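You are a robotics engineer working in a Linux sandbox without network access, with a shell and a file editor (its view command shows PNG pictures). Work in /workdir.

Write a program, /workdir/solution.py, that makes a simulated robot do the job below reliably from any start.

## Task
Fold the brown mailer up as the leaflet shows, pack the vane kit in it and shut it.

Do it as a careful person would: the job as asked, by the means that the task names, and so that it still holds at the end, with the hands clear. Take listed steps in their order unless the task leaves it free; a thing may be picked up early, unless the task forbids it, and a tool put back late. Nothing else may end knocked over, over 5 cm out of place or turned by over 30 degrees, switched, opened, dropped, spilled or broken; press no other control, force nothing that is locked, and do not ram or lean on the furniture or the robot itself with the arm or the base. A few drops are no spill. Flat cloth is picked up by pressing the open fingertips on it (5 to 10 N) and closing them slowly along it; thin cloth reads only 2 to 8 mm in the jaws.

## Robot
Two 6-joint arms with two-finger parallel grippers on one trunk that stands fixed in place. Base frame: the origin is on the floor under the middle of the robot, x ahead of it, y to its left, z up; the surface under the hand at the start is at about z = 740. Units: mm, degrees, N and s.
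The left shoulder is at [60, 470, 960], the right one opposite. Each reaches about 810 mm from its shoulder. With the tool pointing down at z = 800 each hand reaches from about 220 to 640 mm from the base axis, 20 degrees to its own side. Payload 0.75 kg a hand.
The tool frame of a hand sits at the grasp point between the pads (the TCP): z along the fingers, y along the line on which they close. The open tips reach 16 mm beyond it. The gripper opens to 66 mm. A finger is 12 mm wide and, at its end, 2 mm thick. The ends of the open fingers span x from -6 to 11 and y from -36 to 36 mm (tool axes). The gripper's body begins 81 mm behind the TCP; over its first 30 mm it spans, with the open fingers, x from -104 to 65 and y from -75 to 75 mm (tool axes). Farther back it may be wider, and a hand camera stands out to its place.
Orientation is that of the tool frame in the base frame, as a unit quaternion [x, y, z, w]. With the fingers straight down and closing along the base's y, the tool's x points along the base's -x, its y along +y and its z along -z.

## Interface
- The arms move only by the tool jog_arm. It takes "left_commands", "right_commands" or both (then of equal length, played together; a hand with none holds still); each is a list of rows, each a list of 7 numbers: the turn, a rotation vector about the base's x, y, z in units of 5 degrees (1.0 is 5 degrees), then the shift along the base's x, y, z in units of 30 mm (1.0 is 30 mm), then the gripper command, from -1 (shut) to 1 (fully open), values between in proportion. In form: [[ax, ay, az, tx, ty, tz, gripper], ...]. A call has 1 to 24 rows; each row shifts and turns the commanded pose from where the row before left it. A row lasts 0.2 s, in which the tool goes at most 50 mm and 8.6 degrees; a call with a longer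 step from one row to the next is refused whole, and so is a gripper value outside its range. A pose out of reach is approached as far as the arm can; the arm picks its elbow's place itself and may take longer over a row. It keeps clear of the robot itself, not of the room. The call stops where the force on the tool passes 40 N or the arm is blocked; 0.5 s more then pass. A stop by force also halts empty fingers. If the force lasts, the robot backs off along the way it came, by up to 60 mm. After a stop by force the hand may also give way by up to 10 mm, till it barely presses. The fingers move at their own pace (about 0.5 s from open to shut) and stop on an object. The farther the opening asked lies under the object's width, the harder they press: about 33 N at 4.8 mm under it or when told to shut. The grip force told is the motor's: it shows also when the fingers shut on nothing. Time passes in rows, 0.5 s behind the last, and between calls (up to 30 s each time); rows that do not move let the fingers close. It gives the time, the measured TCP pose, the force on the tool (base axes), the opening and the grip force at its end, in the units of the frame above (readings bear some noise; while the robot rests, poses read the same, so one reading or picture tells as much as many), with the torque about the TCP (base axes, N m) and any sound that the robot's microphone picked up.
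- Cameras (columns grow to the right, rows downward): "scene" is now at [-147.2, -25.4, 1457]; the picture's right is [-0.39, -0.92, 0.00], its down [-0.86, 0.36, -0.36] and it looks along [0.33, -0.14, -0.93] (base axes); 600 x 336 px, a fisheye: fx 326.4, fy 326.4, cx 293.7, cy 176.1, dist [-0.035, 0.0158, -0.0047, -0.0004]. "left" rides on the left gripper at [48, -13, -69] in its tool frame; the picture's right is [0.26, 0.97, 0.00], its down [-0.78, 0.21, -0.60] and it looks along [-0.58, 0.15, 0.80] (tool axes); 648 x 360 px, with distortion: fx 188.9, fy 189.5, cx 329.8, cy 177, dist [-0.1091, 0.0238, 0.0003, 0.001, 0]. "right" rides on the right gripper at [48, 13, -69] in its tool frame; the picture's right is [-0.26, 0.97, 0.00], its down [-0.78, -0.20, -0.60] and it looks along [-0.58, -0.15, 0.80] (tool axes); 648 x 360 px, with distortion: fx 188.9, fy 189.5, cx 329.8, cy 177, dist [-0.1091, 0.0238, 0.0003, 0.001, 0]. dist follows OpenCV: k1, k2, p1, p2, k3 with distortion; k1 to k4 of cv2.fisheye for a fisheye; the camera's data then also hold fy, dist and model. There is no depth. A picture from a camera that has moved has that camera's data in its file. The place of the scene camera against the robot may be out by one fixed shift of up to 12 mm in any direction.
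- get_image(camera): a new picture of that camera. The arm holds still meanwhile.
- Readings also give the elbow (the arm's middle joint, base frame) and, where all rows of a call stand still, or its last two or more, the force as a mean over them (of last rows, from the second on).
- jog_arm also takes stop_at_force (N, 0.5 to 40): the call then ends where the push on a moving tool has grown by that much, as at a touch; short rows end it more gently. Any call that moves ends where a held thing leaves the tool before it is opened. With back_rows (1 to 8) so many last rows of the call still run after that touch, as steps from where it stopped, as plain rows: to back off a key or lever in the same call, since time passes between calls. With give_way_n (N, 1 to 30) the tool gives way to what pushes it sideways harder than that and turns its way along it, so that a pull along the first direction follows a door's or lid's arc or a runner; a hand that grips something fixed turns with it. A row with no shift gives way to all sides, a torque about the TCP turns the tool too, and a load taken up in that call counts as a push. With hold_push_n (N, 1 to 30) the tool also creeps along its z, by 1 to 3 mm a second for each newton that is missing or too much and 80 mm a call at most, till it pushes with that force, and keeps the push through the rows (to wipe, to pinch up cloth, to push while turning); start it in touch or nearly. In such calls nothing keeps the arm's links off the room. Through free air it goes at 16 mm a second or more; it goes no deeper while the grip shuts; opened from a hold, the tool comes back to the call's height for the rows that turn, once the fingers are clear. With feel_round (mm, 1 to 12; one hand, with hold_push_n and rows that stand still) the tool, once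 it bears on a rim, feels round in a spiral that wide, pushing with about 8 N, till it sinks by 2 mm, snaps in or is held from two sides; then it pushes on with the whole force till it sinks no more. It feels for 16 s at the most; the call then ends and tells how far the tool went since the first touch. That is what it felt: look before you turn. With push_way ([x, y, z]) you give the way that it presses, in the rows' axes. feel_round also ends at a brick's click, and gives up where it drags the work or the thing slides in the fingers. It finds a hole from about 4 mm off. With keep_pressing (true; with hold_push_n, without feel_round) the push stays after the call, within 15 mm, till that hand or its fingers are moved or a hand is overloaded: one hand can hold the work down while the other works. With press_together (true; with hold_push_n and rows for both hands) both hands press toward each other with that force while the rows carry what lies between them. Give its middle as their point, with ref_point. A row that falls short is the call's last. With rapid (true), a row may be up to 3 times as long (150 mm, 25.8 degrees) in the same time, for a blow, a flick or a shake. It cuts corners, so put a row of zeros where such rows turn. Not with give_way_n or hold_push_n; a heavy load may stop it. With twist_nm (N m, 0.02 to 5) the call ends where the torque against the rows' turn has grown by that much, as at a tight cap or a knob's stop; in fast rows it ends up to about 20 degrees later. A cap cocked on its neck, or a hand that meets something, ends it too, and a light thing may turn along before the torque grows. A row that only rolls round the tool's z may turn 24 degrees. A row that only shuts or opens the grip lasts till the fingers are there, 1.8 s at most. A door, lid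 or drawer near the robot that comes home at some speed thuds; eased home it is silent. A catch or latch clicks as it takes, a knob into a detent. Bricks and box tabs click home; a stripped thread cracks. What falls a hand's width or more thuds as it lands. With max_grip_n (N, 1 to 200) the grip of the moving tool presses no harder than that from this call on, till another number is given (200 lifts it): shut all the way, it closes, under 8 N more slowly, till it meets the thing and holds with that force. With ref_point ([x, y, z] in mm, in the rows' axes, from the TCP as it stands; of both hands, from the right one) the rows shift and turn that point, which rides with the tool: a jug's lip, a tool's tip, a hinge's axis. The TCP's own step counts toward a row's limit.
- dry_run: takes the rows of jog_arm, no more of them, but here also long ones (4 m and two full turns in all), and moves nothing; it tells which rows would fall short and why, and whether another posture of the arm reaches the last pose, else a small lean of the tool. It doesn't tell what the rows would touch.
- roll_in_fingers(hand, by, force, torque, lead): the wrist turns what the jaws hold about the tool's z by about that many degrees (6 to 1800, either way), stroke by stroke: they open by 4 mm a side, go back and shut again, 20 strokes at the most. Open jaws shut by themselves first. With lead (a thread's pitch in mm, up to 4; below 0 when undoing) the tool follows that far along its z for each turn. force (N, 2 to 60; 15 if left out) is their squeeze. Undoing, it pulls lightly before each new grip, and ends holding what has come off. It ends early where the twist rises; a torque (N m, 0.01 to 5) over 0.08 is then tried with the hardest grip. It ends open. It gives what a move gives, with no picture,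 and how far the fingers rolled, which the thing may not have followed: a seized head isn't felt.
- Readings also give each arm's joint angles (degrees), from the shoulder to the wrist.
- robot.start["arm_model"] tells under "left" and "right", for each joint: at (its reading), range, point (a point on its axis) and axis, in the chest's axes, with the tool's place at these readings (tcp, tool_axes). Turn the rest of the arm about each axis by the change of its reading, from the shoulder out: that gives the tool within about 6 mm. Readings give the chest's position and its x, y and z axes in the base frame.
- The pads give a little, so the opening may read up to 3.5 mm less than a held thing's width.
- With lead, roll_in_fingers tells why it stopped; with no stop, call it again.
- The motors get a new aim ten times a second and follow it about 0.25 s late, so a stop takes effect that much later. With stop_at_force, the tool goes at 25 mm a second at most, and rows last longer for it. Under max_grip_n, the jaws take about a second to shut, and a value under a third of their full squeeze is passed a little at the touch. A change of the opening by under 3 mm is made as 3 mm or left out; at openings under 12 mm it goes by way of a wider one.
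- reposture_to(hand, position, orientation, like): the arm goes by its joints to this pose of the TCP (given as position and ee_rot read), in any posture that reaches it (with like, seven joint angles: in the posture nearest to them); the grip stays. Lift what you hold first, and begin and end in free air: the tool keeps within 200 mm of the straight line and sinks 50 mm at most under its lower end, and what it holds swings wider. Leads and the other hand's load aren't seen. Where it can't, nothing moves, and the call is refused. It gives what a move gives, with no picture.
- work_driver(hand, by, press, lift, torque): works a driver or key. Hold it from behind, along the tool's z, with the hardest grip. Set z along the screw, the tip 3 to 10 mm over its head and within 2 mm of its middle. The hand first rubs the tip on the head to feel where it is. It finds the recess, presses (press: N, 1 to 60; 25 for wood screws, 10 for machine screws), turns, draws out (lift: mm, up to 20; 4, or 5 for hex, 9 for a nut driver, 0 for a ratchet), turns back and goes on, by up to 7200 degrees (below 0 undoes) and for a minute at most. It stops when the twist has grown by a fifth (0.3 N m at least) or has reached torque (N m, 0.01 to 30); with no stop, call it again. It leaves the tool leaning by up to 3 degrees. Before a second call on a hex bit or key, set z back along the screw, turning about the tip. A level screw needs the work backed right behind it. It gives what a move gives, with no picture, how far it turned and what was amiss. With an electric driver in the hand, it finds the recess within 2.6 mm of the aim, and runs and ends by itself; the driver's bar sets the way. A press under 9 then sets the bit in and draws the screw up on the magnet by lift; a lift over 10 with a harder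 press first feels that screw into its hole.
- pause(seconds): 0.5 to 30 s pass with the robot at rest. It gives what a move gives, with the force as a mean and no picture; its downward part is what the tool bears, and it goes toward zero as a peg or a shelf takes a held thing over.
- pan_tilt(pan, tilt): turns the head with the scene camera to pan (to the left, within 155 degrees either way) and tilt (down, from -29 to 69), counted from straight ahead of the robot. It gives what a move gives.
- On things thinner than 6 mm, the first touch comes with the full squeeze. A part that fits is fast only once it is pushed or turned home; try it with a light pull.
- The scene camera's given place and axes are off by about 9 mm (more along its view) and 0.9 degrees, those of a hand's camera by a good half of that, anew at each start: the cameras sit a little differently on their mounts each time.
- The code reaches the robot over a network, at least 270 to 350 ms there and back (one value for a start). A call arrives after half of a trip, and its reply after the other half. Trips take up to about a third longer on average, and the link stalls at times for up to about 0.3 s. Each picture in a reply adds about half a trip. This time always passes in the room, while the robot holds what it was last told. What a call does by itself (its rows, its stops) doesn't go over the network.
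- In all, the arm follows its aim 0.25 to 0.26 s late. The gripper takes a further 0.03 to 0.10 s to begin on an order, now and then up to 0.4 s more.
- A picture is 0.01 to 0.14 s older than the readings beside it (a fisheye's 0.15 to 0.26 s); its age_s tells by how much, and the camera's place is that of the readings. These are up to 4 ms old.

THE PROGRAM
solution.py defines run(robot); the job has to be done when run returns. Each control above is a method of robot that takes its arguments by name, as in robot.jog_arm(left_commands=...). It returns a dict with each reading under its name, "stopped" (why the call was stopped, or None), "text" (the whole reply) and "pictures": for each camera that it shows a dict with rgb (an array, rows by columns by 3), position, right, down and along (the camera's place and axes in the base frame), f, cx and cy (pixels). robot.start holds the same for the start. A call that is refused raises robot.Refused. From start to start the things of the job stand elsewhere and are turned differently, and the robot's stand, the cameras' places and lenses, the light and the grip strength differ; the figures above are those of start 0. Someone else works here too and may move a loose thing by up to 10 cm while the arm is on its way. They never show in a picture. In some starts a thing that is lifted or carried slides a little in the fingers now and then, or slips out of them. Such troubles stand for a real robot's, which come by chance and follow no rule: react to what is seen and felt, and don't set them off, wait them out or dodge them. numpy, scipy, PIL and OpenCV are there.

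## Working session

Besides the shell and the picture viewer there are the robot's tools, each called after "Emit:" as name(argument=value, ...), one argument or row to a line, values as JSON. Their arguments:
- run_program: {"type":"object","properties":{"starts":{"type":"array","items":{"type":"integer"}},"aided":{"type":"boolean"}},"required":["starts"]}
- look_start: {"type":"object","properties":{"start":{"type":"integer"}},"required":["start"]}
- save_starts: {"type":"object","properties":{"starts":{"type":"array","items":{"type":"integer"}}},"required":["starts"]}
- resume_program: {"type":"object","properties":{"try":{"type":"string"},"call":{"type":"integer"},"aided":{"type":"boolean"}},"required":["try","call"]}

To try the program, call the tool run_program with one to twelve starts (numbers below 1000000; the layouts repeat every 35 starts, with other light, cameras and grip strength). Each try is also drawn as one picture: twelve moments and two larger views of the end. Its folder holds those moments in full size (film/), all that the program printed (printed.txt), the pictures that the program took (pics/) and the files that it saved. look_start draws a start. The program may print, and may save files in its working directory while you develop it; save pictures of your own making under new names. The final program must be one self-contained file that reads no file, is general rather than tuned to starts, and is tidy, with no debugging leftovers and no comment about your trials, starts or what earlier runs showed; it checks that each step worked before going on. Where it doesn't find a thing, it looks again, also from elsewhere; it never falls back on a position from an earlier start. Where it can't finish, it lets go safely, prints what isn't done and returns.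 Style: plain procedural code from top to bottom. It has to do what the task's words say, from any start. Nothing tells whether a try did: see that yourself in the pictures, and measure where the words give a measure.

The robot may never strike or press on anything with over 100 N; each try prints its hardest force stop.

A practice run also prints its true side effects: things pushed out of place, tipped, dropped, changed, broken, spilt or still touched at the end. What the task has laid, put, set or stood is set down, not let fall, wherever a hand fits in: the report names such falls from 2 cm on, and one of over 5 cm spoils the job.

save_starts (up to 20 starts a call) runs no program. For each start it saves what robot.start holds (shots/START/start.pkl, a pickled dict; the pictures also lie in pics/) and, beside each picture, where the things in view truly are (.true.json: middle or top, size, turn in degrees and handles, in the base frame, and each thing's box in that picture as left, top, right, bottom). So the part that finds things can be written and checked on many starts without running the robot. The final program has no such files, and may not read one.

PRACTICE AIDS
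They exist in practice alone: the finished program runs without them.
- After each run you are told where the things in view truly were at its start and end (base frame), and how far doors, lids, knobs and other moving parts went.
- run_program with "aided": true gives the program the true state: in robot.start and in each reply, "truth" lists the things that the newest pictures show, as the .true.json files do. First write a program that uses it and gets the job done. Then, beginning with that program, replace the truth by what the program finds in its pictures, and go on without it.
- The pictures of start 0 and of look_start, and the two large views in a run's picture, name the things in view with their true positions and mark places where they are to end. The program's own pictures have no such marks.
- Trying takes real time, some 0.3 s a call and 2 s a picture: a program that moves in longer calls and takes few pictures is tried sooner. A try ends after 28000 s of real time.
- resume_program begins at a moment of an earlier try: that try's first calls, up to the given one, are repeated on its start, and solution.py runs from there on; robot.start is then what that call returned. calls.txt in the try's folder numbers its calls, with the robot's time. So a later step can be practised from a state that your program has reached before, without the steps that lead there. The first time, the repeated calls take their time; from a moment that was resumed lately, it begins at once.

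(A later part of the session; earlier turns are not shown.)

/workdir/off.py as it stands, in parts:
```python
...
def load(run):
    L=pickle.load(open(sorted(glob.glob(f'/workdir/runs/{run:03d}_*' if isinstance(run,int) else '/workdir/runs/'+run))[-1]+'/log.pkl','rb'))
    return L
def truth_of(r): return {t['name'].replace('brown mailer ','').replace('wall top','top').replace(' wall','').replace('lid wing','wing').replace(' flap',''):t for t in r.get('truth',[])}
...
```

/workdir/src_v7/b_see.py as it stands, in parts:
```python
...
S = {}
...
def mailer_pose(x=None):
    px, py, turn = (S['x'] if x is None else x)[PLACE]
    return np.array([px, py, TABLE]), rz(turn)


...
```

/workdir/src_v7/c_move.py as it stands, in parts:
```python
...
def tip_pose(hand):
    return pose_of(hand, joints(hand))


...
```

View /workdir/v_111.png

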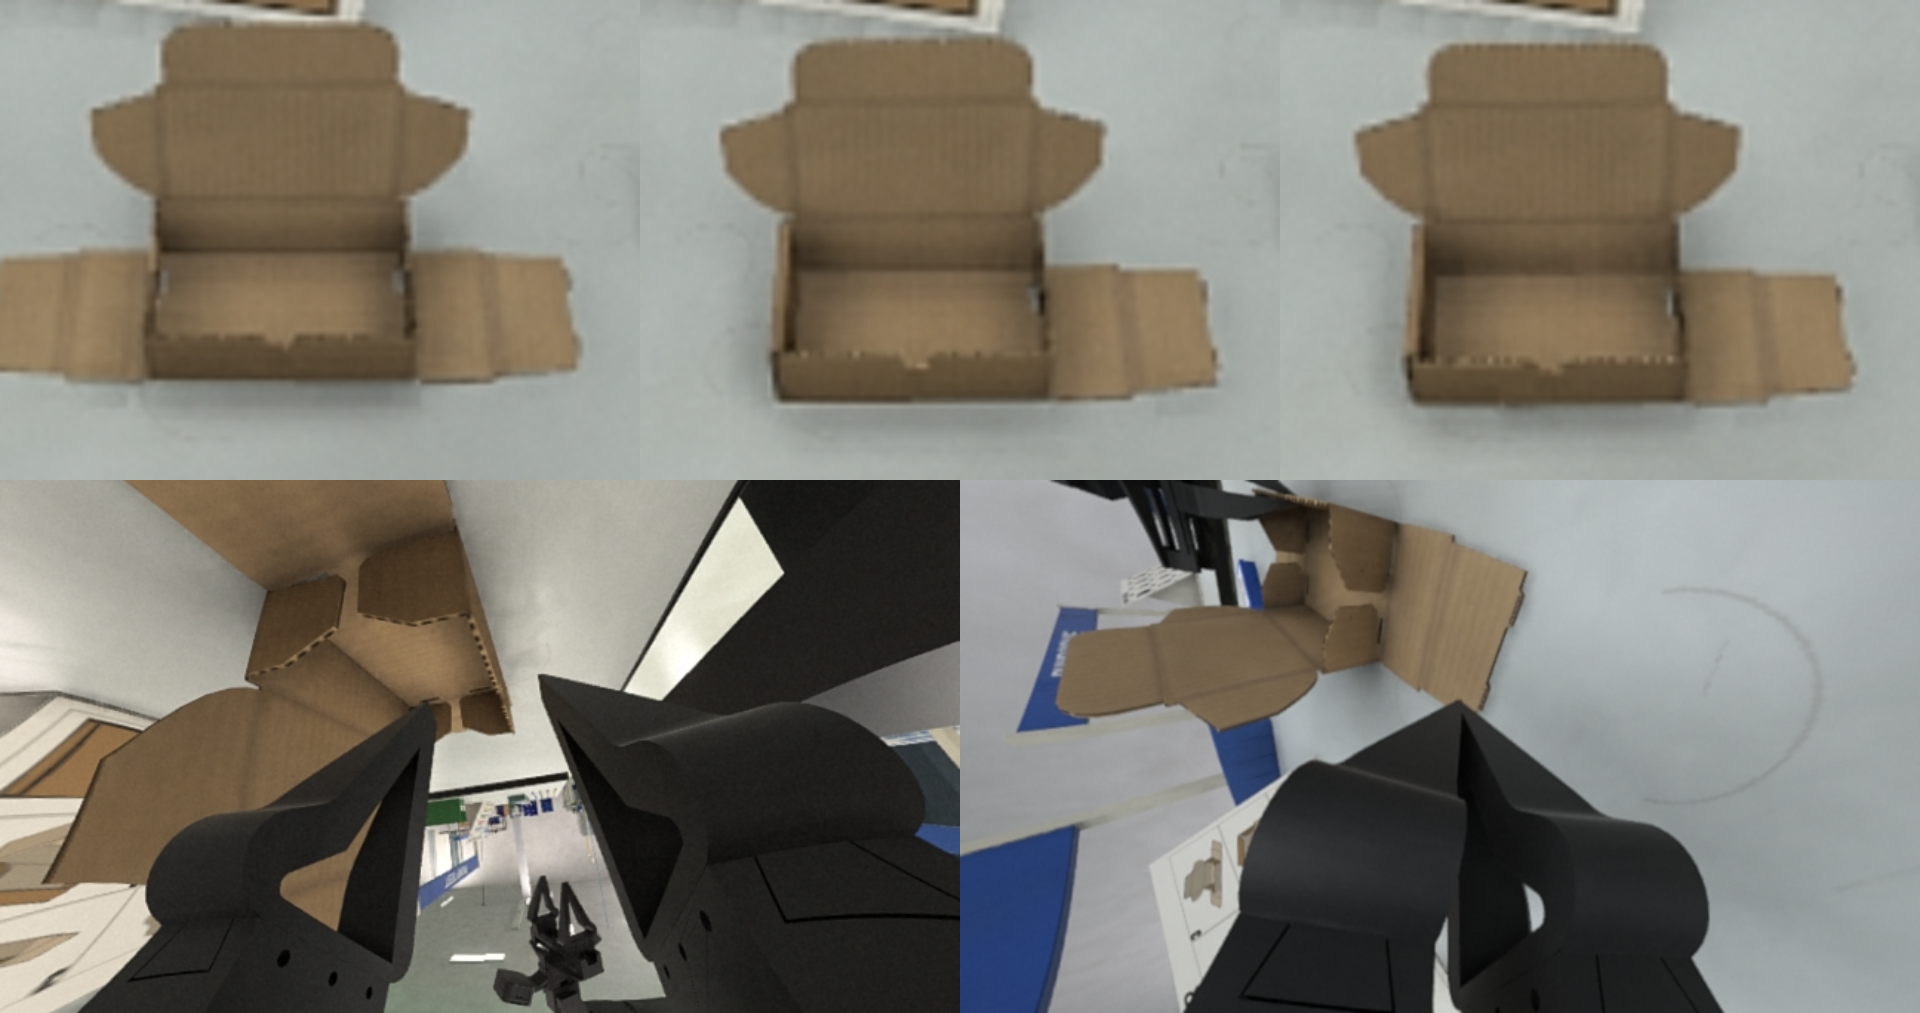

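```bash
cd /workdir && cat src/d_prep.py && sed -n 60,161p src/a_kin.py && cat sm.py && cat t_b73.py
```

```text
# ---------------------------------------------------------------- looking, pressing, sliding

# the left hand's place, heading, tilt, roll and way of bending its wrist; the right hand mirrors it
VIEWS = ((370, 170, 190, 50, 0, 0, 1), (280, 150, 120, 60, 10, -50, 1), (400, 160, 100, 90, 30, 80, 1),
         (330, 140, 90, 110, 45, 0, -1), (420, 150, 110, 100, 25, -20, -1))


def go_home(robot, *hands):
    """Lifts the hands straight up out of the work, then takes them aside."""
    rise = {h: goal_pose(h)._replace(push=np.zeros(3)) for h in hands or HANDS
            if np.linalg.norm(goal_pose(h).place - home(h).place) > 15}
    if rise:
        go(robot, **{h: [p, shifted(p, UP * np.clip(TABLE + 130 - p.place[2], 0, 110))] for h, p in rise.items()}, step=30)
        travel(robot, **{h: home(h) for h in rise})


def lift_off(robot, hand, back=60, rise=30):
    """Takes the push off a hand and draws it away."""
    pose = goal_pose(hand)._replace(push=np.zeros(3))
    move(robot, hand, [pose, backed(pose, 15)], step=12)
    move(robot, hand, [shifted(backed(pose, back), rise * UP)])


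def survey(robot, *doubtful):
    """Finds the mailer with the head's camera, wherever it has got to, and how far some groups of creases are bent."""
    go_home(robot)
    for head in ((0, 50), (20, 55), (-20, 55), (0, 42)):
        if S['head'] != head:
            S['reply'], S['head'] = robot.pan_tilt(pan=head[0], tilt=head[1]), head
        pic = take(robot, 'scene')
        may_have_moved(8, 3)
        may_have_bent(0.6)
        share = track(pic)
        if share < 0.65:
            find_mailer(pic)
            share = track(pic)
        if doubtful:
            for names in doubtful:
                find_bend(pic, names)
            may_have_moved(4, 2)
            share = track(pic)
        if share > 0.55:
            return
    raise Trouble('the mailer is not to be seen')


def look(robot, camera):
    """Makes sure of where the mailer is before a hand goes in."""
    may_have_moved(2.5, 1)
    may_have_bent(0.6)
    pic = take(robot, camera)
    if track(pic) < 0.62:
        may_have_moved(7, 3)
        may_have_bent(4)
        if track(pic) < max(0.75 - 0.12 * S['mishaps'], 0.45):
            raise Trouble('the mailer is not where it was')


def calibrate(robot):
    """Looks at the mailer from several postures, which tells each arm's errors."""
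    for x, y, z, heading, tilt, roll, wrist in VIEWS:
        travel(robot, wrist=wrist,
               **{h: Pose(np.array([x, y * s, TABLE + z]), axes(-heading * s, tilt, roll * s), 1.0) for h, s in SIDE.items()})
        for hand in HANDS:
            pic = take(robot, hand)
            if hand + ' camera' not in S['done'] and find_mount(pic):
                S['done'].add(hand + ' camera')
            track(pic)


def press(robot, force, sink=9.0, **poses):
    """Lowers hands from just above these poses until they bear on what is there with this force."""
    go(robot, **{h: [shifted(p, 10 * UP)] for h, p in poses.items()})
    go(robot, **{h: [p, p._replace(push=-0.4 * force * UP)] for h, p in poses.items()}, step=5)
    for more in (True, True, True, False):
        if any(tip_pose(h).place[2] < p.place[2] - sink for h, p in poses.items()):
            raise Trouble('there is nothing under the fingers')
        short = {h: force - S['reply'][h + '_ft_force'][2] for h in poses}
        if not more or max(np.abs(list(short.values()))) < 4:
            return
        go(robot, **{h: [p._replace(push=S['push'][h] - 0.7 * short[h] * UP)] for h, p in poses.items()}, step=5)


def fingertip(hand, place):
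    """Shut fingers on a place, leaning toward their shoulder as far as the reach needs, and away from the trunk."""
    way = place - shoulder(hand)
    tilt = np.clip((np.hypot(*way[:2]) - 480) / 4.5, 5, 45)
    lean = ry(np.clip((300 - place[0]) / 2.2, 0, 28))
    return Pose(place, lean @ axes(np.degrees(np.arctan2(way[1], way[0])), tilt, 30 * SIDE[hand]), -1.0)


def slide(robot, **ways):
    """Presses fingertips on the first places of their ways and draws what lies under them along."""
    ways = {h: [fingertip(h, p) for p in way] for h, way in ways.items()}
    press(robot, 15, **{h: way[0] for h, way in ways.items()})
    down = {h: np.clip(S['push'][h][2], -10, -7.5) * UP for h in ways}
    go(robot, **{h: [p._replace(push=down[h] + 4 * unit(p.place - before.place)) for before, p in zip(way, way[1:])]
                 for h, way in ways.items()}, step=12)
    ends = {h: way[-1]._replace(place=tip_pose(h).place) for h, way in ways.items()}
    go(robot, **{h: [p, shifted(p, 30 * UP)] for h, p in ends.items()}, step=12)


def look_for_kit(robot):
    """Finds the kit, with the head's camera or else with a hand's."""
    kit = find_kit(take(robot, 'scene'))
    for hand, x, y in (('right', 330, -150), ('right', 480, -200), ('right', 300, -330), ('left', 380, 130)):
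        if kit is None:
            travel(robot, **{hand: Pose(np.array([x, y, TABLE + 240.0]), axes(-60 * SIDE[hand]), 1.0)})
            kit = find_kit(take(robot, hand))
            go_home(robot)
    if kit is None:
        raise Trouble('the vane kit is not to be seen')
    return kit


def clear_table(robot):
    """Slides the kit aside, out of the way of the blank and the hands."""
    for _ in range(5):
        go_home(robot)
        kit = look_for_kit(robot)
        if np.linalg.norm(kit[:2] - KIT_PLACE) < 40:
            return
        travel(robot, right=backed(fingertip('right', np.r_[kit[:2], TABLE + 35]), 65)._replace(grip=1.0))
        near = find_kit(take(robot, 'right'))
        if near is None:
            near = kit
        if np.linalg.norm(near[:2] - kit[:2]) < 45:
            move(robot, 'right', [fingertip('right', np.r_[near[:2], TABLE + 60])])
            slide(robot, right=[np.r_[p, TABLE + KIT[2] + 2] for p in np.linspace(near[:2], KIT_PLACE, 6)])
    raise Trouble('the vane kit could not be moved aside')


def stroke(start, end):
    """The ways of one or two fingertips that take the blank from one place and turn to another, or None."""
    spots = [(s * x, y) for s in (-1, 1) for x, y in ((172, 0), (115, 0), (55, -78), (45, 155), (55, 78), (0, 35), (0, 0))]
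    ways = [np.array([np.r_[p[:2], TABLE + CARD + 1] + rz(p[2]) @ [*spot, 0] for p in np.linspace(start, end, 7)])
            for spot in spots]
    far = {h: np.array([np.hypot(*(w - shoulder(h))[:, :2].T).max() if w[:, 0].min() > 258 else 1e3 for w in ways]) for h in HANDS}
    if start[2] == end[2]:
        _, hand, i = min((np.hypot(*spot) + 3 * max(far[h][i] - 520, 0) + 0.1 * far[h][i], h, i)
                         for h in HANDS for i, spot in enumerate(spots))
        return {hand: ways[i]}
    pairs = [((a - b)[:, 1].min(), i, j) for i, a in enumerate(ways) for j, b in enumerate(ways)
             if far['left'][i] < 600 and far['right'][j] < 600]
    apart, i, j = max(pairs, default=(0, 0, 0))
    return {'left': ways[i], 'right': ways[j]} if apart > 150 else None


def offset_from(place):
    """How far the mailer has to go, and to turn, to come to a place."""
    return np.r_[place[:2] - S['x'][PLACE][:2], wrap(place[2] - S['x'][PLACE][2])]


def square_up(robot):
    """Slides and turns the blank to where both hands reach its front wall. It is turned near the robot,
    where its long end has room to swing."""
    for _ in range(12):
        survey(robot)
        start, off = S['x'][PLACE].copy(), offset_from(FIRST_PLACE)
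        if np.hypot(*off[:2]) < 10 and abs(off[2]) < 4:
            return
        most = np.clip(off[2], -50, 50) if abs(off[2]) > 2.5 and np.hypot(*off[:2]) < 130 else 0
        for turn in (most, most / 2, 0):
            end = start + [off[0] - 25 * (abs(off[2] - turn) > 20), off[1], turn]
            ways = stroke(start, end)
            if ways:
                break
        travel(robot, **{h: fingertip(h, way[0] + 60 * UP) for h, way in ways.items()})
        slide(robot, **ways)
        S['x'][PLACE] = end
        may_have_moved(10, 4)
    raise Trouble('the blank could not be brought square')


def get_ready(robot):
    """Learns the errors of arms and cameras and makes room on the table."""
    for hand in HANDS:
        reposture(robot, hand, joints(hand))
    survey(robot)
    if 'arms' not in S['done']:
        calibrate(robot)
        S['done'].add('arms')
    clear_table(robot)
    square_up(robot)
    calibrate(robot)
    R = rz(q[0]) @ ry(q[1])
    p = shoulder(hand) + R @ [ELBOW_OFFSET, 0, UPPER_ARM]
    R = R @ ry(q[2] - 90)
    p = p + R @ [FOREARM, 0, 0]
    R = R @ rx(q[3]) @ ry(q[4])
    return p + R @ [WRIST_TO_TCP, 0, 0], R @ rx(q[5]) @ FLANGE


def inverse(hand, p, R, near=None):
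    """Joint angles for a TCP pose, elbow up, with the wrist bent forward or else as near as may be to given angles."""
    w = p - WRIST_TO_TCP * R[:, 2] - shoulder(hand)
    flat, far = np.hypot(w[0], w[1]), np.linalg.norm(w)
    upper = np.hypot(UPPER_ARM, ELBOW_OFFSET)
    skew = np.arctan2(ELBOW_OFFSET, UPPER_ARM)
    at_shoulder = np.arccos(np.clip((upper**2 + far**2 - FOREARM**2) / (2 * upper * far), -1, 1))
    at_elbow = np.arccos(np.clip((upper**2 + FOREARM**2 - far**2) / (2 * upper * FOREARM), -1, 1))
    arm = np.degrees([np.arctan2(w[1], w[0]), np.pi / 2 - np.arctan2(w[2], flat) - at_shoulder - skew,
                      np.pi - at_elbow + skew])
    M = (rz(arm[0]) @ ry(arm[1] + arm[2] - 90)).T @ R @ FLANGE.T
    wrist = np.degrees([np.arctan2(M[1, 0], -M[2, 0]), np.arccos(np.clip(M[0, 0], -1, 1)),
                        np.arctan2(M[0, 1], M[0, 2])])
    if near is not None:
        turns = [wrap(w - near[3:]) for w in (wrist, wrist * [1, -1, 1] + [180, 0, 180])]
        wrist = near[3:] + min(turns, key=np.linalg.norm)
    return np.r_[arm, wrist]


# ---------------------------------------------------------------- the mailer
# Its own axes: x to the right along the front wall, y toward the lid, z up, origin under the base's middle.

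CARD = 2.7
# Where the mailer is put (x, y and turn) to pry its front up, to break its back crease and for the rest; where the kit waits.
FIRST_PLACE = np.array([352.0, 0.0, -145.0])
SECOND_PLACE = np.array([327.0, -10.0, -113.0])
WORK_PLACE = np.array([378.0, 0.0, -90.0])
KIT_PLACE = np.array([470.0, -330.0])


def mailer_panels():
    """name -> (parent, point on the crease, axis of the crease, outline of the flat panel)"""
    def mirrored(half):
        return half + [(-x, y) for x, y in half[::-1]]

    panels = {
        'base': (None, (0, 0), (1, 0), mirrored([(88.3, -52.5), (88.3, 52.5)])),
        'front': ('base', (0, -52.5), (-1, 0),
                  mirrored([(4, -95.5), (9, -100), (11, -105.4), (84.9, -105.4), (84.9, -52.5)])),
        'back': ('base', (0, 52.5), (1, 0), mirrored([(84.9, 52.5), (84.9, 105.4)])),
        'lid': ('back', (0, 105.4), (1, 0), mirrored([(77.1, 105.4), (77.1, 207)])),
        'tuck': ('lid', (0, 207), (1, 0), mirrored([(72, 207), (72, 233), (70.2, 241.3), (64.3, 249.3), (54.3, 253.5)])),
    }
    ear = [(84.9, 55.5), (129.5, 55.5), (132.4, 58.3), (132.4, 88), (107, 102.3), (84.9, 103.3)]
    right = {
        'outer': ('base', 88.3, [(88.3, -54), (141.3, -54), (141.3, 54), (88.3, 54)]),
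        'top': ('outer', 141.3, [(141.3, -50), (148.2, -49.8), (148.2, 49.8), (141.3, 50)]),
        'inner': ('top', 148.2, [(148.2, -49.8), (198.6, -46.6), (198.6, -36.5), (200.3, -35.5), (200.3, -20), (198.6, -19),
                                 (198.6, 19), (200.3, 20), (200.3, 35.5), (198.6, 36.5), (198.6, 46.6), (148.2, 49.8)]),
        'front ear': ('front', 84.9, [(x, -y) for x, y in ear[::-1]]),
        'back ear': ('back', 84.9, ear),
        'wing': ('lid', 77.1, [(77.1, 107.5), (83, 108.8), (95.3, 116.5), (106.6, 128.4), (120.2, 150.3), (120.2, 185.2),
                               (77.1, 200.5)]),
    }
    for side, s in (('left', -1), ('right', 1)):
        for name, (parent, x, outline) in right.items():
            parent = f'{side} {parent}' if parent in right else parent
            panels[f'{side} {name}'] = (parent, (s * x, 0), (0, -s), [(s * u, v) for u, v in outline[::s]])
    return panels


PANELS = mailer_panels()
CREASES = list(PANELS)[1:]


def panel_frames(angles, lying='base'):
    """name -> (R, t) that take a point of the flat blank to its folded place, with one panel lying where it was."""
    frames = {'base': (np.eye(3), np.zeros(3))}
    for name, angle in zip(CREASES, angles):
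        parent, point, axis, _ = PANELS[name]
        pivot = np.array([*point, CARD / 2])
        turn = rotmat(np.array([*axis, 0.0]) * angle)
        R, t = frames[parent]
        frames[name] = (R @ turn, R @ (pivot - turn @ pivot) + t)
    level, place = frames[lying]
    return {name: (level.T @ R, level.T @ (t - place)) for name, (R, t) in frames.items()}


def outline_samples(step=4.0):
    """Points along every panel's rim: panel number, flat place, outward direction, and whether it is clear of corners."""
    rows = []
    for k, (_, _, _, outline) in enumerate(PANELS.values()):
        corners = np.array(outline, float)
        for a, b in zip(corners, np.roll(corners, -1, 0)):
            length = np.linalg.norm(b - a)
            n = int(np.ceil(length / step))
            for i in range(n):
                rows.append([k, *(a + (b - a) * i / n), (b[1] - a[1]) / length, (a[0] - b[0]) / length, i > 0])
    rows = np.array(rows)
    return rows[:, 0].astype(int), rows[:, 1:3], rows[:, 3:5], rows[:, 5] > 0


RIM_PANEL, RIM_PLACE, RIM_OUT, RIM_PLAIN = outline_samples()

"""python3 sm.py RUN            -> one line per step
   python3 sm.py RUN a b names  -> one line per call"""
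import sys
from off import *
AB={'front':'F','back':'B','lid':'L','tuck':'T'}
ab=lambda n: AB.get(n) or ''.join(w[0] for w in n.split())
def runs(a):
    return sorted(glob.glob(f'/workdir/runs/{int(a):03d}_*' if a.isdigit() else f'/workdir/runs/{int(a.split("_")[0]):03d}_start{a.split("_")[1]}'))
def mm(T):
    m=T.get('brown mailer'); return 'M%.0f,%.0f,%.0f'%(*m['centre'][:2],m['yaw'])+(f"/{m['tilt']:.0f}" if m['tilt'] else '') if m else ''
for d in runs(sys.argv[1]):
    L=pickle.load(open(d+'/log.pkl','rb')); T={}; shown={}; print('==',d.split('/')[-1]); line=''; low=1
    for n,k,r in L:
        T|=truth_of(r); i=r.get('n',0)
        if len(sys.argv)>2:
            if int(sys.argv[2])<=i<=int(sys.argv[3]):
                names=sys.argv[4].split(',') if len(sys.argv)>4 else []
                now=truth_of(r)
                s=f"{i} {' '.join(r['where'][-2:])} "+' '.join(f"{ab(x)}{now[x]['now']:.0f}" for x in CREASES if ab(x) in names and x in now)+' '+mm(now)
                if 'K' in names and 'vane kit' in now: t=now['vane kit']; s+=' K%.0f,%.0f,%.0f,%.0f/%.0f'%(*t['centre'],t['yaw'],t['tilt'])
                if n=='get_image': s+=f" {k['camera']} est{r['after']['x'][PLACE]} "+' '.join(f"{ab(x)}{r['after']['x'][ANGLES][j]:.0f}" for j,x in enumerate(CREASES) if ab(x) in names)
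                elif 'left_position' in r:
                    S.clear(); S.update(r['S']); S['reply']=r
                    for h in HANDS:
                        if h+'_commands' in k or h[0].upper()+'H' in names:
                            o,R=mailer_pose(); p=tip_pose(h).place
                            s+=f" {h[0]}{np.round(R.T@(p-o)).astype(int)} lag{np.round(R.T@(p-goal_pose(h).place)).astype(int)} F{np.round(R.T@r[h+'_ft_force']).astype(int)} w{r[h+'_gripper_width']}"
                s+=' '+' '.join(r.get('marks',[]))+' '.join(l for l in r.get('text','').splitlines() if 'heard' in l)+(' STOP '+r['stopped'][:50] if r.get('stopped') else '')
                print(re.sub(r' +',' ',s).replace('[ ','['))
            continue
        for m in r.get('marks',[]):
            if m[0]=='X': print('   ',i,m[1:])
            elif m[0] not in '>T': low=min(low,float(m))
        if r.get('stopped'): line+=f" !{i}:{r['where'][-1]}:{r['stopped'][:22]}"
        for l in r.get('text','').splitlines():
            if 'heard' in l: line+=f' ({i} {l[7:]})'
        for m in r.get('marks',[])+(['>end'] if r is L[-1][2] else []):
            if m[0]=='T': line+=f' [{i} {m[8:60]}]'
            if m[0]=='>':
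                ch={x:T[x]['now'] for x in CREASES if x in T and abs(T[x]['now']-shown.get(x,0))>=3}; shown|=ch
                if line: print(line,'->',' '.join(f'{ab(x)}{v:.0f}' for x,v in ch.items()),mm(T),f's{low:.2f}' if low<0.7 else '')
                line=f"{i} "+re.sub(r"[>(),']",'',m).strip(); low=1
    if len(sys.argv)==2: print(line,L[-1][2].get('time_s'))
def weak_back(robot,target):
    hand,name,x='right','back',76
    survey(robot,['back']); bring_back(robot); grasp_wall(robot,hand,name,x)
    move(robot, hand, overbending(hand, name, 44, x)[:2], step=10)
    radius = tip_pose(hand).place[2] - TABLE - CARD / 2
    caught_up(hand)
    move(robot, hand, overbending(hand, name, radius, x)[2:4], step=8)
    radius = np.clip((tip_pose(hand).place[2] - TABLE - CARD / 2) / np.sin(np.radians(120)), 34, radius)
    way = overbending(hand, name, radius, x)
    for turn in range(123,150,2):
        lag = turn - 122
        move(robot,hand,[wall_pose(hand, name, turn, radius, lag, CARD + 10 * np.sin(np.radians(lag)), 0, 13, x=x)._replace(grip=-1.0)],step=6,rest=1,max_grip_n=13)
        if robot.truth['back']['now']>target: break
    wait(robot,8)
    expect(name, 81, 5)
    for side in HANDS: expect(f'{side} {name} ear', -8, 4)
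    move(robot, hand, [p._replace(push=p.push / 3) for p in way[3:1:-1]] + [wall_pose(hand, name, 92, radius, x=x)], step=10)
    move(robot, hand, [wall_pose(hand, name, 90, radius, x=x)._replace(grip=grip_for(28))], rest=1, max_grip_n=200)
    lift_off(robot, hand, 50, 20)
    may_have_moved(6, 3)
    survey(robot,['back'])
def main(robot):
    global pinch_side
    mode=int(round(robot.start['left_position'][0]))%3
    start_state(robot)
    attempt(robot,8,get_ready); attempt(robot,10,raise_front)
    if mode<2: attempt(robot,3,weak_back,(133,136)[mode])
    else: attempt(robot,6,raise_back)
    say(robot,f'mode {mode} est {angle("back"):.1f}',['back'])
    for h in HANDS[::-1]: attempt(robot,3,fold_ears,h)
    real=pinch_side
    def fake(robot,hand):
        if S['mishaps']: return real(robot,hand)
        move(robot, hand, [side_pose(hand, 65, 20, 0, 27, 38)], step=6)
        move(robot, hand, [side_pose(hand, 50, 20, 0, 50, 38)], step=6)
        move(robot, hand, [shifted(goal_pose(hand), 72 * UP)], step=13)
    if mode==2: pinch_side=fake
    for h in HANDS:
        attempt(robot,3 if mode==2 else 2,roll_side,h); attempt(robot,2,seat_tabs,h)
    print('sides ok')
```

```bash
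cd /workdir && ls -d runs/0[678]* | tr '\n' ' '; cat off.py | head -40; cat > pin.py <<'E'
import sys
from off import *
for run in sys.argv[1:]:
  for d in sorted(glob.glob(f'/workdir/runs/{int(run):03d}_*')):
    try: L=pickle.load(open(d+'/log.pkl','rb'))
    except Exception: continue
    line='';prev=False
    for n,k,r in L[1:]:
        w=' '.join(r['where']); now=truth_of(r)
        inp='pinch_side' in w
        ins='seat_tabs' in w and ('press' in w or 'wait' in w)
        heard='*'*' '.join(l for l in r.get('text','').splitlines() if 'heard' in l).count('click')
        if inp and not prev: 
            if line: print(line)
            hand='left' if 'left_commands' in k else 'right'
            line=f"{d.split('/')[-1]} {hand[0]} {r['n']}:"
        if inp or (ins and heard):
            S.clear(); S.update(r['S']); S['reply']=r
            o,R=mailer_pose(); p=R.T@(tip_pose(hand).place-o)
            a='/'.join(f"{now[f'{hand} {x}']['now']:.0f}" for x in ('top','inner') if f'{hand} {x}' in now)
            ln=[x for x in r['where'] if x.startswith('pinch_side') or x.startswith('seat_tabs')][-1].split(':')[1]
            line+=f" {'S' if ins else ''}{ln}[w{r[hand+'_gripper_width']:.1f} z{p[2]:.0f} {a}]{heard}"
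        prev=inp
    if line: print(line)
E
python3 pin.py 84 83 | cut -c1-330
```

```text
runs/060_start9 runs/061_start9 runs/062_start9 runs/063_start9 runs/064_start9 runs/065_start9 runs/066_start9 runs/067_start9 runs/068_start9 runs/069_start36 runs/069_start44 runs/069_start47 runs/070_start36 runs/071_start36 runs/072_start36 runs/073_start44 runs/074_start36 runs/074_start44 runs/074_start47 runs/074_start55 runs/075_start37 runs/075_start38 runs/075_start39 runs/075_start40 runs/075_start41 runs/075_start42 runs/076_start43 runs/076_start45 runs/076_start46 runs/076_start48 runs/076_start49 runs/076_start50 runs/076_start51 runs/076_start52 runs/076_start53 runs/076_start54 runs/076_start56 runs/076_start57 runs/077_start58 runs/077_start59 runs/077_start60 runs/077_start61 runs/077_start62 runs/077_start63 runs/077_start64 runs/077_start65 runs/077_start66 runs/077_start67 runs/077_start68 runs/077_start69 runs/078_start70 runs/078_start71 runs/078_start72 runs/078_start73 runs/078_start74 runs/078_start75 runs/078_start76 runs/078_start77 runs/078_start78 runs/078_start79 runs/078_start80 runs/078_start86 runs/079_start73 runs/080_start73 runs/081_start73 runs/082_start38 runs/082_start48 runs/082_start58 runs/082_start59 runs/082_start62 runs/082_start63 runs/082_start64 runs/082_start73 runs/083_start38 runs/083_start58 runs/083_start59 runs/083_start62 runs/083_start73 runs/084_start38 runs/084_start58 runs/084_start62 runs/084_start63 runs/084_start73 runs/085_start108 runs/085_start81 runs/085_start82 runs/085_start83 runs/085_start84 runs/085_start85 runs/085_start87 runs/085_start88 runs/085_start89 runs/085_start90 runs/085_start91 runs/085_start92 runs/086_start100 runs/086_start101 runs/086_start102 runs/086_start103 runs/086_start104 runs/086_start93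 runs/086_start94 runs/086_start95 runs/086_start96 runs/086_start97 runs/086_start98 runs/086_start99 runs/087_start105 runs/087_start106 runs/087_start107 runs/087_start109 runs/087_start110 runs/087_start111 runs/087_start112 runs/087_start113 runs/087_start114 runs/087_start115 runs/087_start122 runs/087_start143 import pickle,glob,copy
for f in ('a_kin','b_see','c_move'): exec(open(f'/workdir/src/{f}.py').read())
np.set_printoptions(precision=1,suppress=True,linewidth=170)
def load(run):
    L=pickle.load(open(sorted(glob.glob(f'/workdir/runs/{run:03d}_*' if isinstance(run,int) else '/workdir/runs/'+run))[-1]+'/log.pkl','rb'))
    return L
def truth_of(r): return {t['name'].replace('brown mailer ','').replace('wall top','top').replace(' wall','').replace('lid wing','wing').replace(' flap',''):t for t in r.get('truth',[])}
def shots(L,cam=None):
    last=None
    for n,k,r in L:
        if 'left_position' in r: last=r
        for c,p in r['pictures'].items():
            if n!='get_image' or (cam and c not in cam): continue
            S.clear(); S.update(copy.deepcopy(r['S'])); S['reply']=last
            q=dict(p,rgb=cv2.imdecode(p['rgb'],1)[:,:,::-1].copy())
            class R:
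                def get_image(camera): return {'pictures':{c:q}}
            yield r,take(R,c)
084_start38 l 322: 8[w25.6 z24 96/59] 8[w25.9 z23 96/59] 9[w26.3 z23 96/58] 10[w8.3 z24 70/110] 16[w8.6 z24 71/109] 17[w8.6 z22 80/100]** 18[w34.2 z17 80/99] 19[w34.2 z92 80/99]
084_start38 r 363: 8[w24.8 z22 99/59] 9[w28.1 z20 98/59] 10[w8.3 z21 71/109] 16[w8.6 z20 71/109] 17[w9.4 z18 81/100]** 18[w34.2 z14 81/98] 19[w34.2 z79 81/98]
084_start58 l 285: 8[w28.2 z23 95/57] 8[w26.1 z23 96/58] 9[w25.4 z22 97/59] 10[w8.6 z23 70/110] 16[w8.6 z23 70/110] 17[w8.8 z21 80/100]** 18[w33.8 z17 81/98] 19[w33.8 z89 81/98]
084_start58 r 328: 8[w27.5 z20 99/54] 10[w8.5 z22 71/109] 16[w8.5 z22 71/109] 17[w8.6 z21 77/104] 16[w8.5 z21 79/101] 17[w8.6 z21 80/100] 18[w33.6 z15 80/99]** 19[w33.6 z86 80/99]
084_start62 l 258: 8[w26.9 z23 92/60] 9[w26.9 z21 93/61] 10[w8.4 z21 70/110] 16[w8.6 z22 70/110] 17[w9.1 z18 80/100]** 18[w34.6 z14 80/99] 19[w34.6 z84 80/99]
084_start62 r 298: 8[w27.6 z20 99/58] 10[w8.4 z22 69/111] 16[w8.6 z22 70/110] 17[w9.1 z20 80/100]** 18[w34.6 z13 80/99] 19[w34.6 z85 80/99]
084_start63 l 305: 8[w27.3 z22 95/59] 8[w27.5 z23 95/58] 9[w27.3 z22 96/58] 10[w8.7 z24 70/110] 16[w8.4 z24 71/109] 17[w8.7 z23 80/101] 16[w8.7 z23 80/100]** 17[w8.7 z23 80/100] 18[w33.6 z23 80/99] 19[w33.6 z92 80/99]
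084_start63 r 347: 8[w27.3 z19 99/59] 10[w8.4 z18 70/110] 16[w8.4 z18 70/110] 17[w8.4 z18 74/106] 16[w8.4 z18 76/104] 17[w8.4 z18 76/104] 18[w34.5 z14 77/102] 19[w34.5 z75 78/101] S11[w0.0 z57 86/95]**
084_start73 l 324: 8[w27.0 z23 95/60] 9[w27.0 z21 95/61] 10[w8.0 z20 69/111] 16[w8.5 z20 69/111] 17[w8.8 z17 79/101] 16[w9.0 z12 81/99]** 17[w9.0 z6 82/99] 18[w34.0 z7 81/98] 19[w34.2 z74 81/98]
084_start73 r 365: 8[w25.5 z22 99/56] 9[w25.5 z21 99/57] 10[w8.2 z20 78/103] 16[w8.8 z20 78/103] 17[w8.8 z15 81/100]** 18[w34.2 z10 81/98] 19[w34.2 z80 81/98]
083_start38 l 325: 8[w29.5 z33 40/104] 9[w29.2 z32 38/106] 10[w25.6 z33 36/112] 8[w31.7 z23 35/112] 9[w31.7 z23 37/111] 10[w28.4 z24 38/113] 8[w31.0 z25 38/110] 9[w31.0 z24 38/110] 10[w28.1 z25 38/112]
083_start58 l 282: 8[w24.6 z22 92/66] 9[w27.8 z19 92/65] 10[w8.3 z21 70/110] 16[w8.6 z21 70/110] 17[w8.8 z19 80/100]** 18[w34.4 z13 80/99] 19[w34.4 z86 80/99]
083_start58 r 345: 8[w26.9 z22 98/57] 9[w26.9 z21 98/57] 10[w8.3 z23 70/110] 16[w8.6 z23 70/110] 17[w9.0 z22 80/100]** 18[w34.4 z18 80/99] 19[w34.4 z90 80/99]
083_start59 l 298: 8[w24.3 z22 91/66] 9[w27.5 z20 92/64] 10[w8.6 z21 71/109] 16[w8.6 z21 71/109] 17[w8.9 z20 80/100]** 18[w33.5 z17 80/99] 19[w33.5 z87 80/99]
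083_start59 r 372: 8[w28.1 z22 98/56] 9[w25.9 z21 98/58] 10[w8.6 z21 71/109] 16[w8.6 z21 72/108] 17[w8.9 z20 81/99]** 18[w33.5 z17 81/98] 19[w33.5 z85 81/98]
083_start62 l 247: 8[w27.6 z22 70/86] 9[w27.4 z20 70/88] 10[w8.4 z16 70/110] 16[w8.6 z16 69/111] 17[w8.9 z5 69/111] 16[w8.9 z5 69/111] 17[w8.9 z5 69/111] 18[w34.6 z6 64/104] 19[w34.6 z72 40/68]
083_start62 l 287: 8[w28.3 z20 55/102] 10[w8.2 z19 58/122] 16[w8.6 z19 58/121] 17[w9.1 z14 60/120] 16[w8.9 z6 60/119] 17[w8.9 z5 61/119] 18[w34.3 z6 57/112] 19[w34.6 z74 38/71]
```

```bash
cd /workdir && cat > pin.py <<'E'
import sys
from off import *
for run in sys.argv[1:]:
  for d in sorted(glob.glob(f'/workdir/runs/{int(run):03d}_*')):
    try: L=pickle.load(open(d+'/log.pkl','rb'))
    except Exception: continue
    line='';prev=False;T={}
    for n,k,r in L[1:]:
        w=' '.join(r['where']); now=truth_of(r); T|=now
        inp='pinch_side' in w
        ins='seat_tabs' in w and ('press' in w or 'wait' in w)
        heard='*'*' '.join(l for l in r.get('text','').splitlines() if 'heard' in l).count('click')
        if inp and not prev: 
            if line: print(line)
            hand='left' if 'left_commands' in k else 'right'
            line=f"{d.split('/')[-1].replace('start','')} {hand[0]} B{T['back']['now'] if 'back' in T else 0:.0f}:"
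        if (inp and r[hand+'_gripper_width']<20 ) or (ins and heard) or (inp and heard):
            S.clear(); S.update(r['S']); S['reply']=r
            o,R=mailer_pose(); p=R.T@(tip_pose(hand).place-o)
            a='/'.join(f"{now[f'{hand} {x}']['now']:.0f}" for x in ('top','inner') if f'{hand} {x}' in now)
            line+=f" {'S' if ins else ''}[z{p[2]:.0f} F{r[hand+'_ft_force'][2]:.0f} g{r[hand+'_gripper_force']:.0f} {a}]{heard}"
        prev=inp
    if line: print(line)
E
python3 pin.py 74 75 76 77 82 84 | cut -c1-230
```

```text
074_36 l B84: [z23 F-2 g22 70/110] [z23 F-3 g22 70/110] [z24 F11 g22 70/110] [z23 F0 g22 70/110] [z24 F-7 g22 70/110] [z25 F-2 g1 69/105] [z25 F0 g29 69/111] [z25 F1 g9 69/111] [z23 F14 g11 80/101] [z22 F0 g29 80/100]** [z24 F-7 g
074_36 r B88: [z26 F-1 g28 92/70] [z26 F-2 g13 91/71] [z26 F19 g12 91/71] [z26 F-2 g9 91/71] [z26 F15 g10 91/71]
074_36 r B87: [z25 F-2 g29 72/108] [z25 F-5 g12 72/108] [z24 F16 g13 81/100]** [z23 F-6 g10 81/100] [z23 F8 g9 81/100]
074_44 l B85: [z29 F1 g23 70/110] [z29 F-1 g23 70/110] [z29 F16 g23 70/110] [z29 F5 g22 70/110] [z29 F-6 g23 71/110] [z29 F-0 g0 70/108] [z29 F-0 g32 71/109] [z29 F3 g11 71/109] [z17 F16 g9 83/98]** [z18 F-4 g9 83/98] [z18 F-6 g12
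074_44 r B88: [z28 F-3 g25 89/75] [z29 F-3 g13 88/76] [z27 F14 g13 88/76] [z28 F-4 g10 88/76] [z27 F7 g10 87/77]
074_44 r B91: [z30 F1 g32 52/125] [z29 F2 g14 57/122] [z27 F17 g12 61/118] [z25 F-1 g8 62/117] [z23 F10 g8 63/117]
074_47 l B86: [z26 F1 g27 71/109] [z26 F1 g8 71/109] [z26 F10 g10 80/100]** [z25 F-3 g9 80/100] [z25 F-2 g12 80/100] [z18 F14 g13 80/100] [z12 F-6 g7 81/100] [z12 F5 g7 81/100]
074_47 r B88: [z33 F-3 g30 90/73] [z33 F-2 g14 90/74] [z31 F17 g13 90/74] [z31 F-3 g8 90/74] [z31 F9 g8 90/74]
074_47 r B88: [z26 F0 g34 80/100] [z26 F0 g15 80/100] [z20 F14 g12 80/100]** [z19 F-1 g7 80/100] [z18 F8 g7 80/100]
074_55 l B79: [z26 F-2 g33 66/114] [z26 F-0 g8 62/117] [z26 F10 g8 63/117] [z26 F0 g33 63/117] [z27 F-7 g33 63/117] [z28 F-2 g0 60/115] [z28 F-0 g33 61/119] [z27 F0 g12 60/119] [z26 F16 g12 61/118] [z26 F-1 g33 62/118] [z28 F-7 g3
074_55 l B80: [z22 F-4 g30 57/122] [z22 F-5 g15 58/121] [z21 F14 g14 60/120] [z21 F-2 g8 60/119] [z19 F9 g8 61/119]
074_55 l B79: [z23 F-4 g33 57/122] [z23 F-4 g13 58/121] [z22 F15 g13 60/120] [z22 F-6 g8 60/119] [z21 F9 g8 61/119]
074_55 l B78: [z22 F-4 g34 56/123] [z22 F-5 g14 56/122] [z22 F16 g13 58/121] [z21 F-2 g7 59/120] [z20 F7 g7 60/120]
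075_37 l B85: [z20 F2 g14 71/109] [z20 F-1 g14 71/109] [z19 F18 g16 80/101] [z19 F6 g15 80/100]** [z19 F22 g15 80/100]
075_37 r B88: [z22 F-1 g15 81/86] [z16 F-1 g18 71/109] [z16 F-4 g14 71/109] [z15 F18 g14 80/100]**
075_38 l B85: [z23 F4 g31 71/109] [z24 F-4 g14 72/108] [z22 F16 g12 80/100]**
075_38 r B88: [z22 F3 g31 71/109] [z22 F-0 g14 71/109] [z20 F17 g12 81/100]**
075_39 l B86: [z23 F2 g32 70/110] [z23 F-1 g14 70/110] [z21 F16 g14 80/100]**
075_39 r B88: [z21 F3 g33 73/107] [z21 F-1 g14 74/107] [z21 F16 g14 81/100]**
075_40 l B85: [z22 F3 g23 70/110] [z22 F-0 g22 70/110] [z21 F22 g23 71/109] [z21 F-2 g23 72/108] [z21 F16 g23 72/108] S[z55 F15 g26 83/97]**
075_40 r B88: [z22 F2 g18 72/108] [z22 F-2 g19 73/107] [z22 F17 g18 75/105] [z22 F-2 g19 76/104] [z22 F17 g18 77/103] S[z58 F16 g26 85/95]**
075_41 l B86: [z22 F4 g23 71/110] [z22 F-1 g22 71/109] [z22 F18 g23 72/108] [z22 F-3 g22 73/107] [z22 F14 g22 73/107] S[z56 F16 g26 84/96]**
075_41 r B88: [z21 F3 g29 70/110] [z21 F-0 g14 71/109] [z20 F17 g13 80/100]**
075_42 l B85: [z20 F1 g18 71/109] [z20 F-1 g11 71/109] [z16 F14 g13 81/100]**
075_42 r B88: [z22 F1 g18 71/109] [z22 F-2 g11 72/109] [z19 F15 g13 81/100]**
076_43 l B84: [z21 F4 g24 71/109] [z21 F2 g12 71/109] [z17 F15 g14 80/100]**
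076_43 r B88: [z23 F2 g21 73/107] [z23 F-2 g21 73/107] [z23 F18 g21 75/105] [z23 F-2 g21 77/104] [z22 F16 g21 78/103] S[z56 F16 g21 85/95]**
076_45 l B85: [z23 F-3 g16 70/110] [z23 F-5 g16 70/110] [z22 F15 g16 72/108] [z22 F-4 g16 72/108] [z22 F13 g16 73/108] S[z55 F17 g18 84/96]**
076_45 r B88: [z20 F5 g18 84/82] [z12 F5 g25 72/108] [z12 F10 g13 72/108] [z5 F24 g12 82/98]**
076_46 l B85: [z22 F2 g29 71/109] [z22 F-1 g14 71/109] [z21 F16 g13 80/100]**
076_46 r B88: [z22 F4 g17 71/109] [z22 F1 g18 71/109] [z20 F20 g18 80/100]**
076_48 l B86: [z22 F-0 g32 71/109] [z22 F-2 g14 71/109] [z20 F15 g14 81/100]**
076_48 r B88: [z22 F3 g33 71/109] [z22 F-0 g15 71/109] [z21 F16 g13 80/100]**
076_49 l B86: [z22 F0 g33 69/111] [z22 F-4 g14 70/110] [z21 F17 g14 79/101] [z21 F7 g7 80/100]** [z20 F23 g8 80/100]
076_49 r B88: [z24 F1 g33 73/107] [z24 F-2 g15 74/107] [z22 F16 g13 80/100]**
076_50 l B86: [z19 F1 g19 71/109] [z19 F1 g11 72/108] [z17 F14 g13 80/100]**
076_50 r B88: [z22 F0 g22 70/110] [z21 F-1 g12 70/110] [z19 F16 g13 81/99]**
076_52 l B86: [z20 F1 g27 72/108] [z20 F-0 g14 72/108] [z18 F16 g13 80/100]**
076_52 r B88: [z26 F1 g31 68/108] [z27 F-5 g14 73/107] [z25 F14 g13 81/99]**
076_53 l B85: [z23 F1 g21 70/110] [z23 F-3 g21 71/109] [z23 F18 g21 72/108] [z22 F-4 g21 73/107] [z23 F15 g21 73/107] S[z56 F14 g25 83/97]**
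076_53 r B88: [z23 F1 g30 72/108] [z23 F-1 g14 72/108] [z22 F16 g14 81/100]**
076_54 l B85: [z21 F1 g23 70/110] [z21 F-1 g12 71/109] [z20 F15 g12 81/100]**
076_54 r B88: [z22 F1 g23 72/108] [z22 F-1 g12 73/107] [z20 F14 g13 81/100]**
076_56 l B86: [z22 F2 g23 70/110] [z22 F-1 g12 71/109] [z20 F17 g12 80/100]**
076_56 r B88: [z22 F0 g23 81/87] [z17 F1 g15 73/107] [z17 F-3 g16 73/107] [z17 F19 g17 78/102] [z16 F-2 g16 81/100]** [z16 F21 g16 81/100]
076_57 l B86: [z23 F2 g33 70/111] [z23 F-4 g15 70/110] [z21 F18 g13 80/100]**
076_57 r B88: [z22 F2 g33 72/108] [z22 F0 g15 73/108] [z21 F17 g13 80/100]**
077_58 l B85: [z23 F-0 g20 70/110] [z23 F-1 g19 71/109] [z23 F17 g19 71/109] [z23 F-2 g20 72/108] [z23 F12 g19 72/108] S[z56 F15 g22 83/96]**
077_58 r B88: [z22 F7 g18 68/107] [z13 F1 g28 70/110] [z13 F5 g12 70/110] [z9 F19 g14 81/100]**
077_59 l B85: [z20 F-0 g21 71/109] [z20 F0 g13 71/109] [z19 F17 g13 80/100]**
077_59 r B88: [z22 F3 g19 70/104] [z15 F0 g21 70/110] [z15 F-0 g12 70/110] [z14 F16 g13 76/104] [z13 F0 g9 81/99]** [z8 F16 g9 82/99]
077_60 l B85: [z22 F4 g26 70/110] [z23 F-3 g14 70/110] [z22 F16 g14 76/104] [z21 F2 g9 81/99]** [z15 F14 g9 81/99]
077_60 r B88: [z21 F3 g30 71/109] [z21 F-0 g14 71/109] [z20 F18 g13 81/100]**
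077_61 l B85: [z21 F4 g25 70/110] [z21 F0 g13 70/110] [z12 F11 g11 80/100]**
077_61 r B88: [z22 F4 g24 71/109] [z22 F-0 g12 72/109] [z15 F12 g11 80/100]**
077_62 l B86: [z18 F0 g21 71/109] [z18 F1 g13 71/109] [z12 F17 g10 80/100]**
077_62 r B88: [z22 F2 g18 70/110] [z22 F-2 g12 71/109] [z20 F16 g13 80/100]**
077_63 l B84: [z19 F0 g32 69/111] [z19 F0 g14 69/111] [z17 F17 g13 80/101] [z17 F7 g10 80/100]** [z17 F23 g10 80/100]
077_63 r B88: [z21 F1 g32 73/107] [z21 F-1 g14 73/107] [z19 F13 g13 80/100]**
077_64 l B84: [z21 F2 g31 70/110] [z21 F-0 g13 71/109] [z20 F17 g14 80/100]**
077_64 r B88: [z23 F1 g31 72/108] [z23 F-2 g13 72/108] [z22 F15 g14 80/100]**
077_65 l B85: [z22 F-0 g21 80/87] [z17 F0 g21 71/109] [z17 F-1 g12 72/108] [z16 F15 g13 79/101] [z15 F-0 g8 80/100]** [z13 F18 g8 80/100]
077_65 r B88: [z21 F4 g24 72/108] [z21 F3 g13 72/108] [z17 F17 g12 81/100]**
077_66 l B85: [z22 F2 g33 69/111] [z22 F-1 g14 70/110] [z21 F15 g14 80/100]**
077_66 r B88: [z23 F1 g27 72/109] [z23 F-0 g14 72/108] [z21 F15 g14 81/99]**
077_67 l B85: [z21 F-1 g20 71/109] [z21 F-2 g12 71/109] [z20 F16 g12 80/100]**
077_67 r B88: [z20 F3 g20 71/109] [z20 F3 g13 71/109] [z17 F19 g13 80/100]**
077_68 l B86: [z23 F3 g32 70/110] [z23 F-1 g15 70/110] [z21 F16 g13 80/100]**
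077_68 r B88: [z23 F4 g33 71/109] [z23 F-1 g14 72/109] [z21 F15 g13 81/100]**
077_69 l B85: [z20 F2 g31 72/108] [z20 F-1 g14 72/108] [z17 F14 g12 80/100]**
077_69 r B88: [z22 F2 g16 70/110] [z22 F1 g16 70/110] [z20 F17 g16 81/100]**
082_38 l B84: [z22 F-0 g31 71/109] [z22 F-2 g13 71/109] [z21 F16 g14 80/100]**
082_38 r B92:
082_48 l B79: [z18 F-1 g26 68/112] [z18 F2 g14 67/113] [z14 F17 g13 68/112] [z6 F1 g7 69/111] [z6 F29 g7 69/111]
082_48 l B80: [z19 F0 g33 61/119] [z19 F0 g14 61/119] [z18 F15 g13 62/118] [z16 F-0 g7 62/117] [z14 F18 g8 63/117]
082_48 l B80: [z19 F-2 g32 59/121] [z19 F0 g15 59/120] [z17 F16 g14 61/119] [z14 F6 g7 62/118] [z7 F18 g8 63/117]
082_58 l B84: [z21 F0 g19 70/110] [z21 F-3 g18 71/109] [z21 F19 g19 74/106] [z21 F-0 g19 76/104] [z21 F16 g19 77/104] S[z57 F18 g20 85/95]**
082_58 r B88: [z21 F1 g25 72/109] [z21 F-2 g12 72/108] [z19 F17 g14 81/99]**
082_59 l B84: [z21 F0 g17 71/109] [z21 F-3 g12 71/109] [z20 F17 g12 80/100]**
082_59 r B88: [z22 F3 g19 70/104] [z15 F0 g20 71/109] [z15 F-2 g12 71/109] [z13 F19 g13 80/100]**
082_62 l B79: [z18 F1 g21 69/111] [z18 F4 g13 69/111] [z10 F17 g13 68/112] [z6 F-2 g7 69/111] [z4 F25 g7 69/111]
082_63 l B78: [z18 F-1 g32 61/118] [z18 F5 g14 60/119] [z13 F21 g12 61/118] [z7 F-0 g9 61/118] [z6 F27 g8 61/118]
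082_63 l B78: [z14 F-0 g32 56/123] [z14 F12 g13 58/121] [z7 F26 g10 59/120] [z7 F9 g11 60/120] [z7 F29 g10 60/119]
082_64 l B82: [z22 F1 g30 70/110] [z22 F-1 g14 70/110] [z21 F17 g14 72/108] [z17 F-2 g7 73/107] [z6 F12 g8 78/103] S[z56 F19 g24 81/98]**
082_64 r B88: [z22 F2 g31 72/108] [z22 F-1 g14 73/107] [z20 F15 g13 81/100]**
082_73 l B83: [z19 F-1 g33 70/110] [z19 F-3 g14 70/110] [z17 F14 g13 78/103] [z14 F3 g7 80/100]** [z7 F18 g8 81/100]
082_73 r B92: [z6 F0 g2 40/129] [z5 F7 g10 48/126] [z7 F2 g6 57/121] [z5 F14 g5 58/120]
082_73 r B91: [z19 F-1 g33 57/123] [z19 F-1 g14 59/121] [z15 F15 g14 60/119] [z7 F-2 g7 61/119] [z5 F24 g7 61/119]
084_38 l B85: [z24 F2 g26 70/110] [z24 F-4 g13 71/109] [z22 F16 g13 80/100]**
084_38 r B88: [z21 F4 g31 71/109] [z20 F2 g13 71/109] [z18 F20 g14 81/100]**
084_58 l B85: [z23 F0 g13 70/110] [z23 F-2 g13 70/110] [z21 F17 g13 80/100]**
084_58 r B88: [z22 F5 g19 71/109] [z22 F0 g19 71/109] [z21 F21 g20 77/104] [z21 F3 g19 79/101] [z21 F21 g19 80/100] [z15 F-0 g0 80/99]**
084_62 l B84: [z21 F2 g23 70/110] [z22 F-1 g12 70/110] [z18 F14 g14 80/100]**
084_62 r B88: [z22 F1 g24 69/111] [z22 F-2 g12 70/110] [z20 F16 g13 80/100]**
084_63 l B85: [z24 F0 g17 70/110] [z24 F-1 g16 71/109] [z23 F16 g17 80/101] [z23 F-1 g17 80/100]** [z23 F18 g17 80/100]
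084_63 r B88: [z18 F5 g23 70/110] [z18 F7 g23 70/110] [z18 F26 g23 74/106] [z18 F7 g23 76/104] [z18 F23 g24 76/104] S[z57 F16 g25 86/95]**
084_73 l B85: [z20 F1 g33 69/111] [z20 F-0 g14 69/111] [z17 F15 g14 79/101] [z12 F1 g7 81/99]** [z6 F20 g8 82/99]
084_73 r B88: [z20 F1 g33 78/103] [z20 F0 g15 78/103] [z15 F15 g12 81/100]**
```

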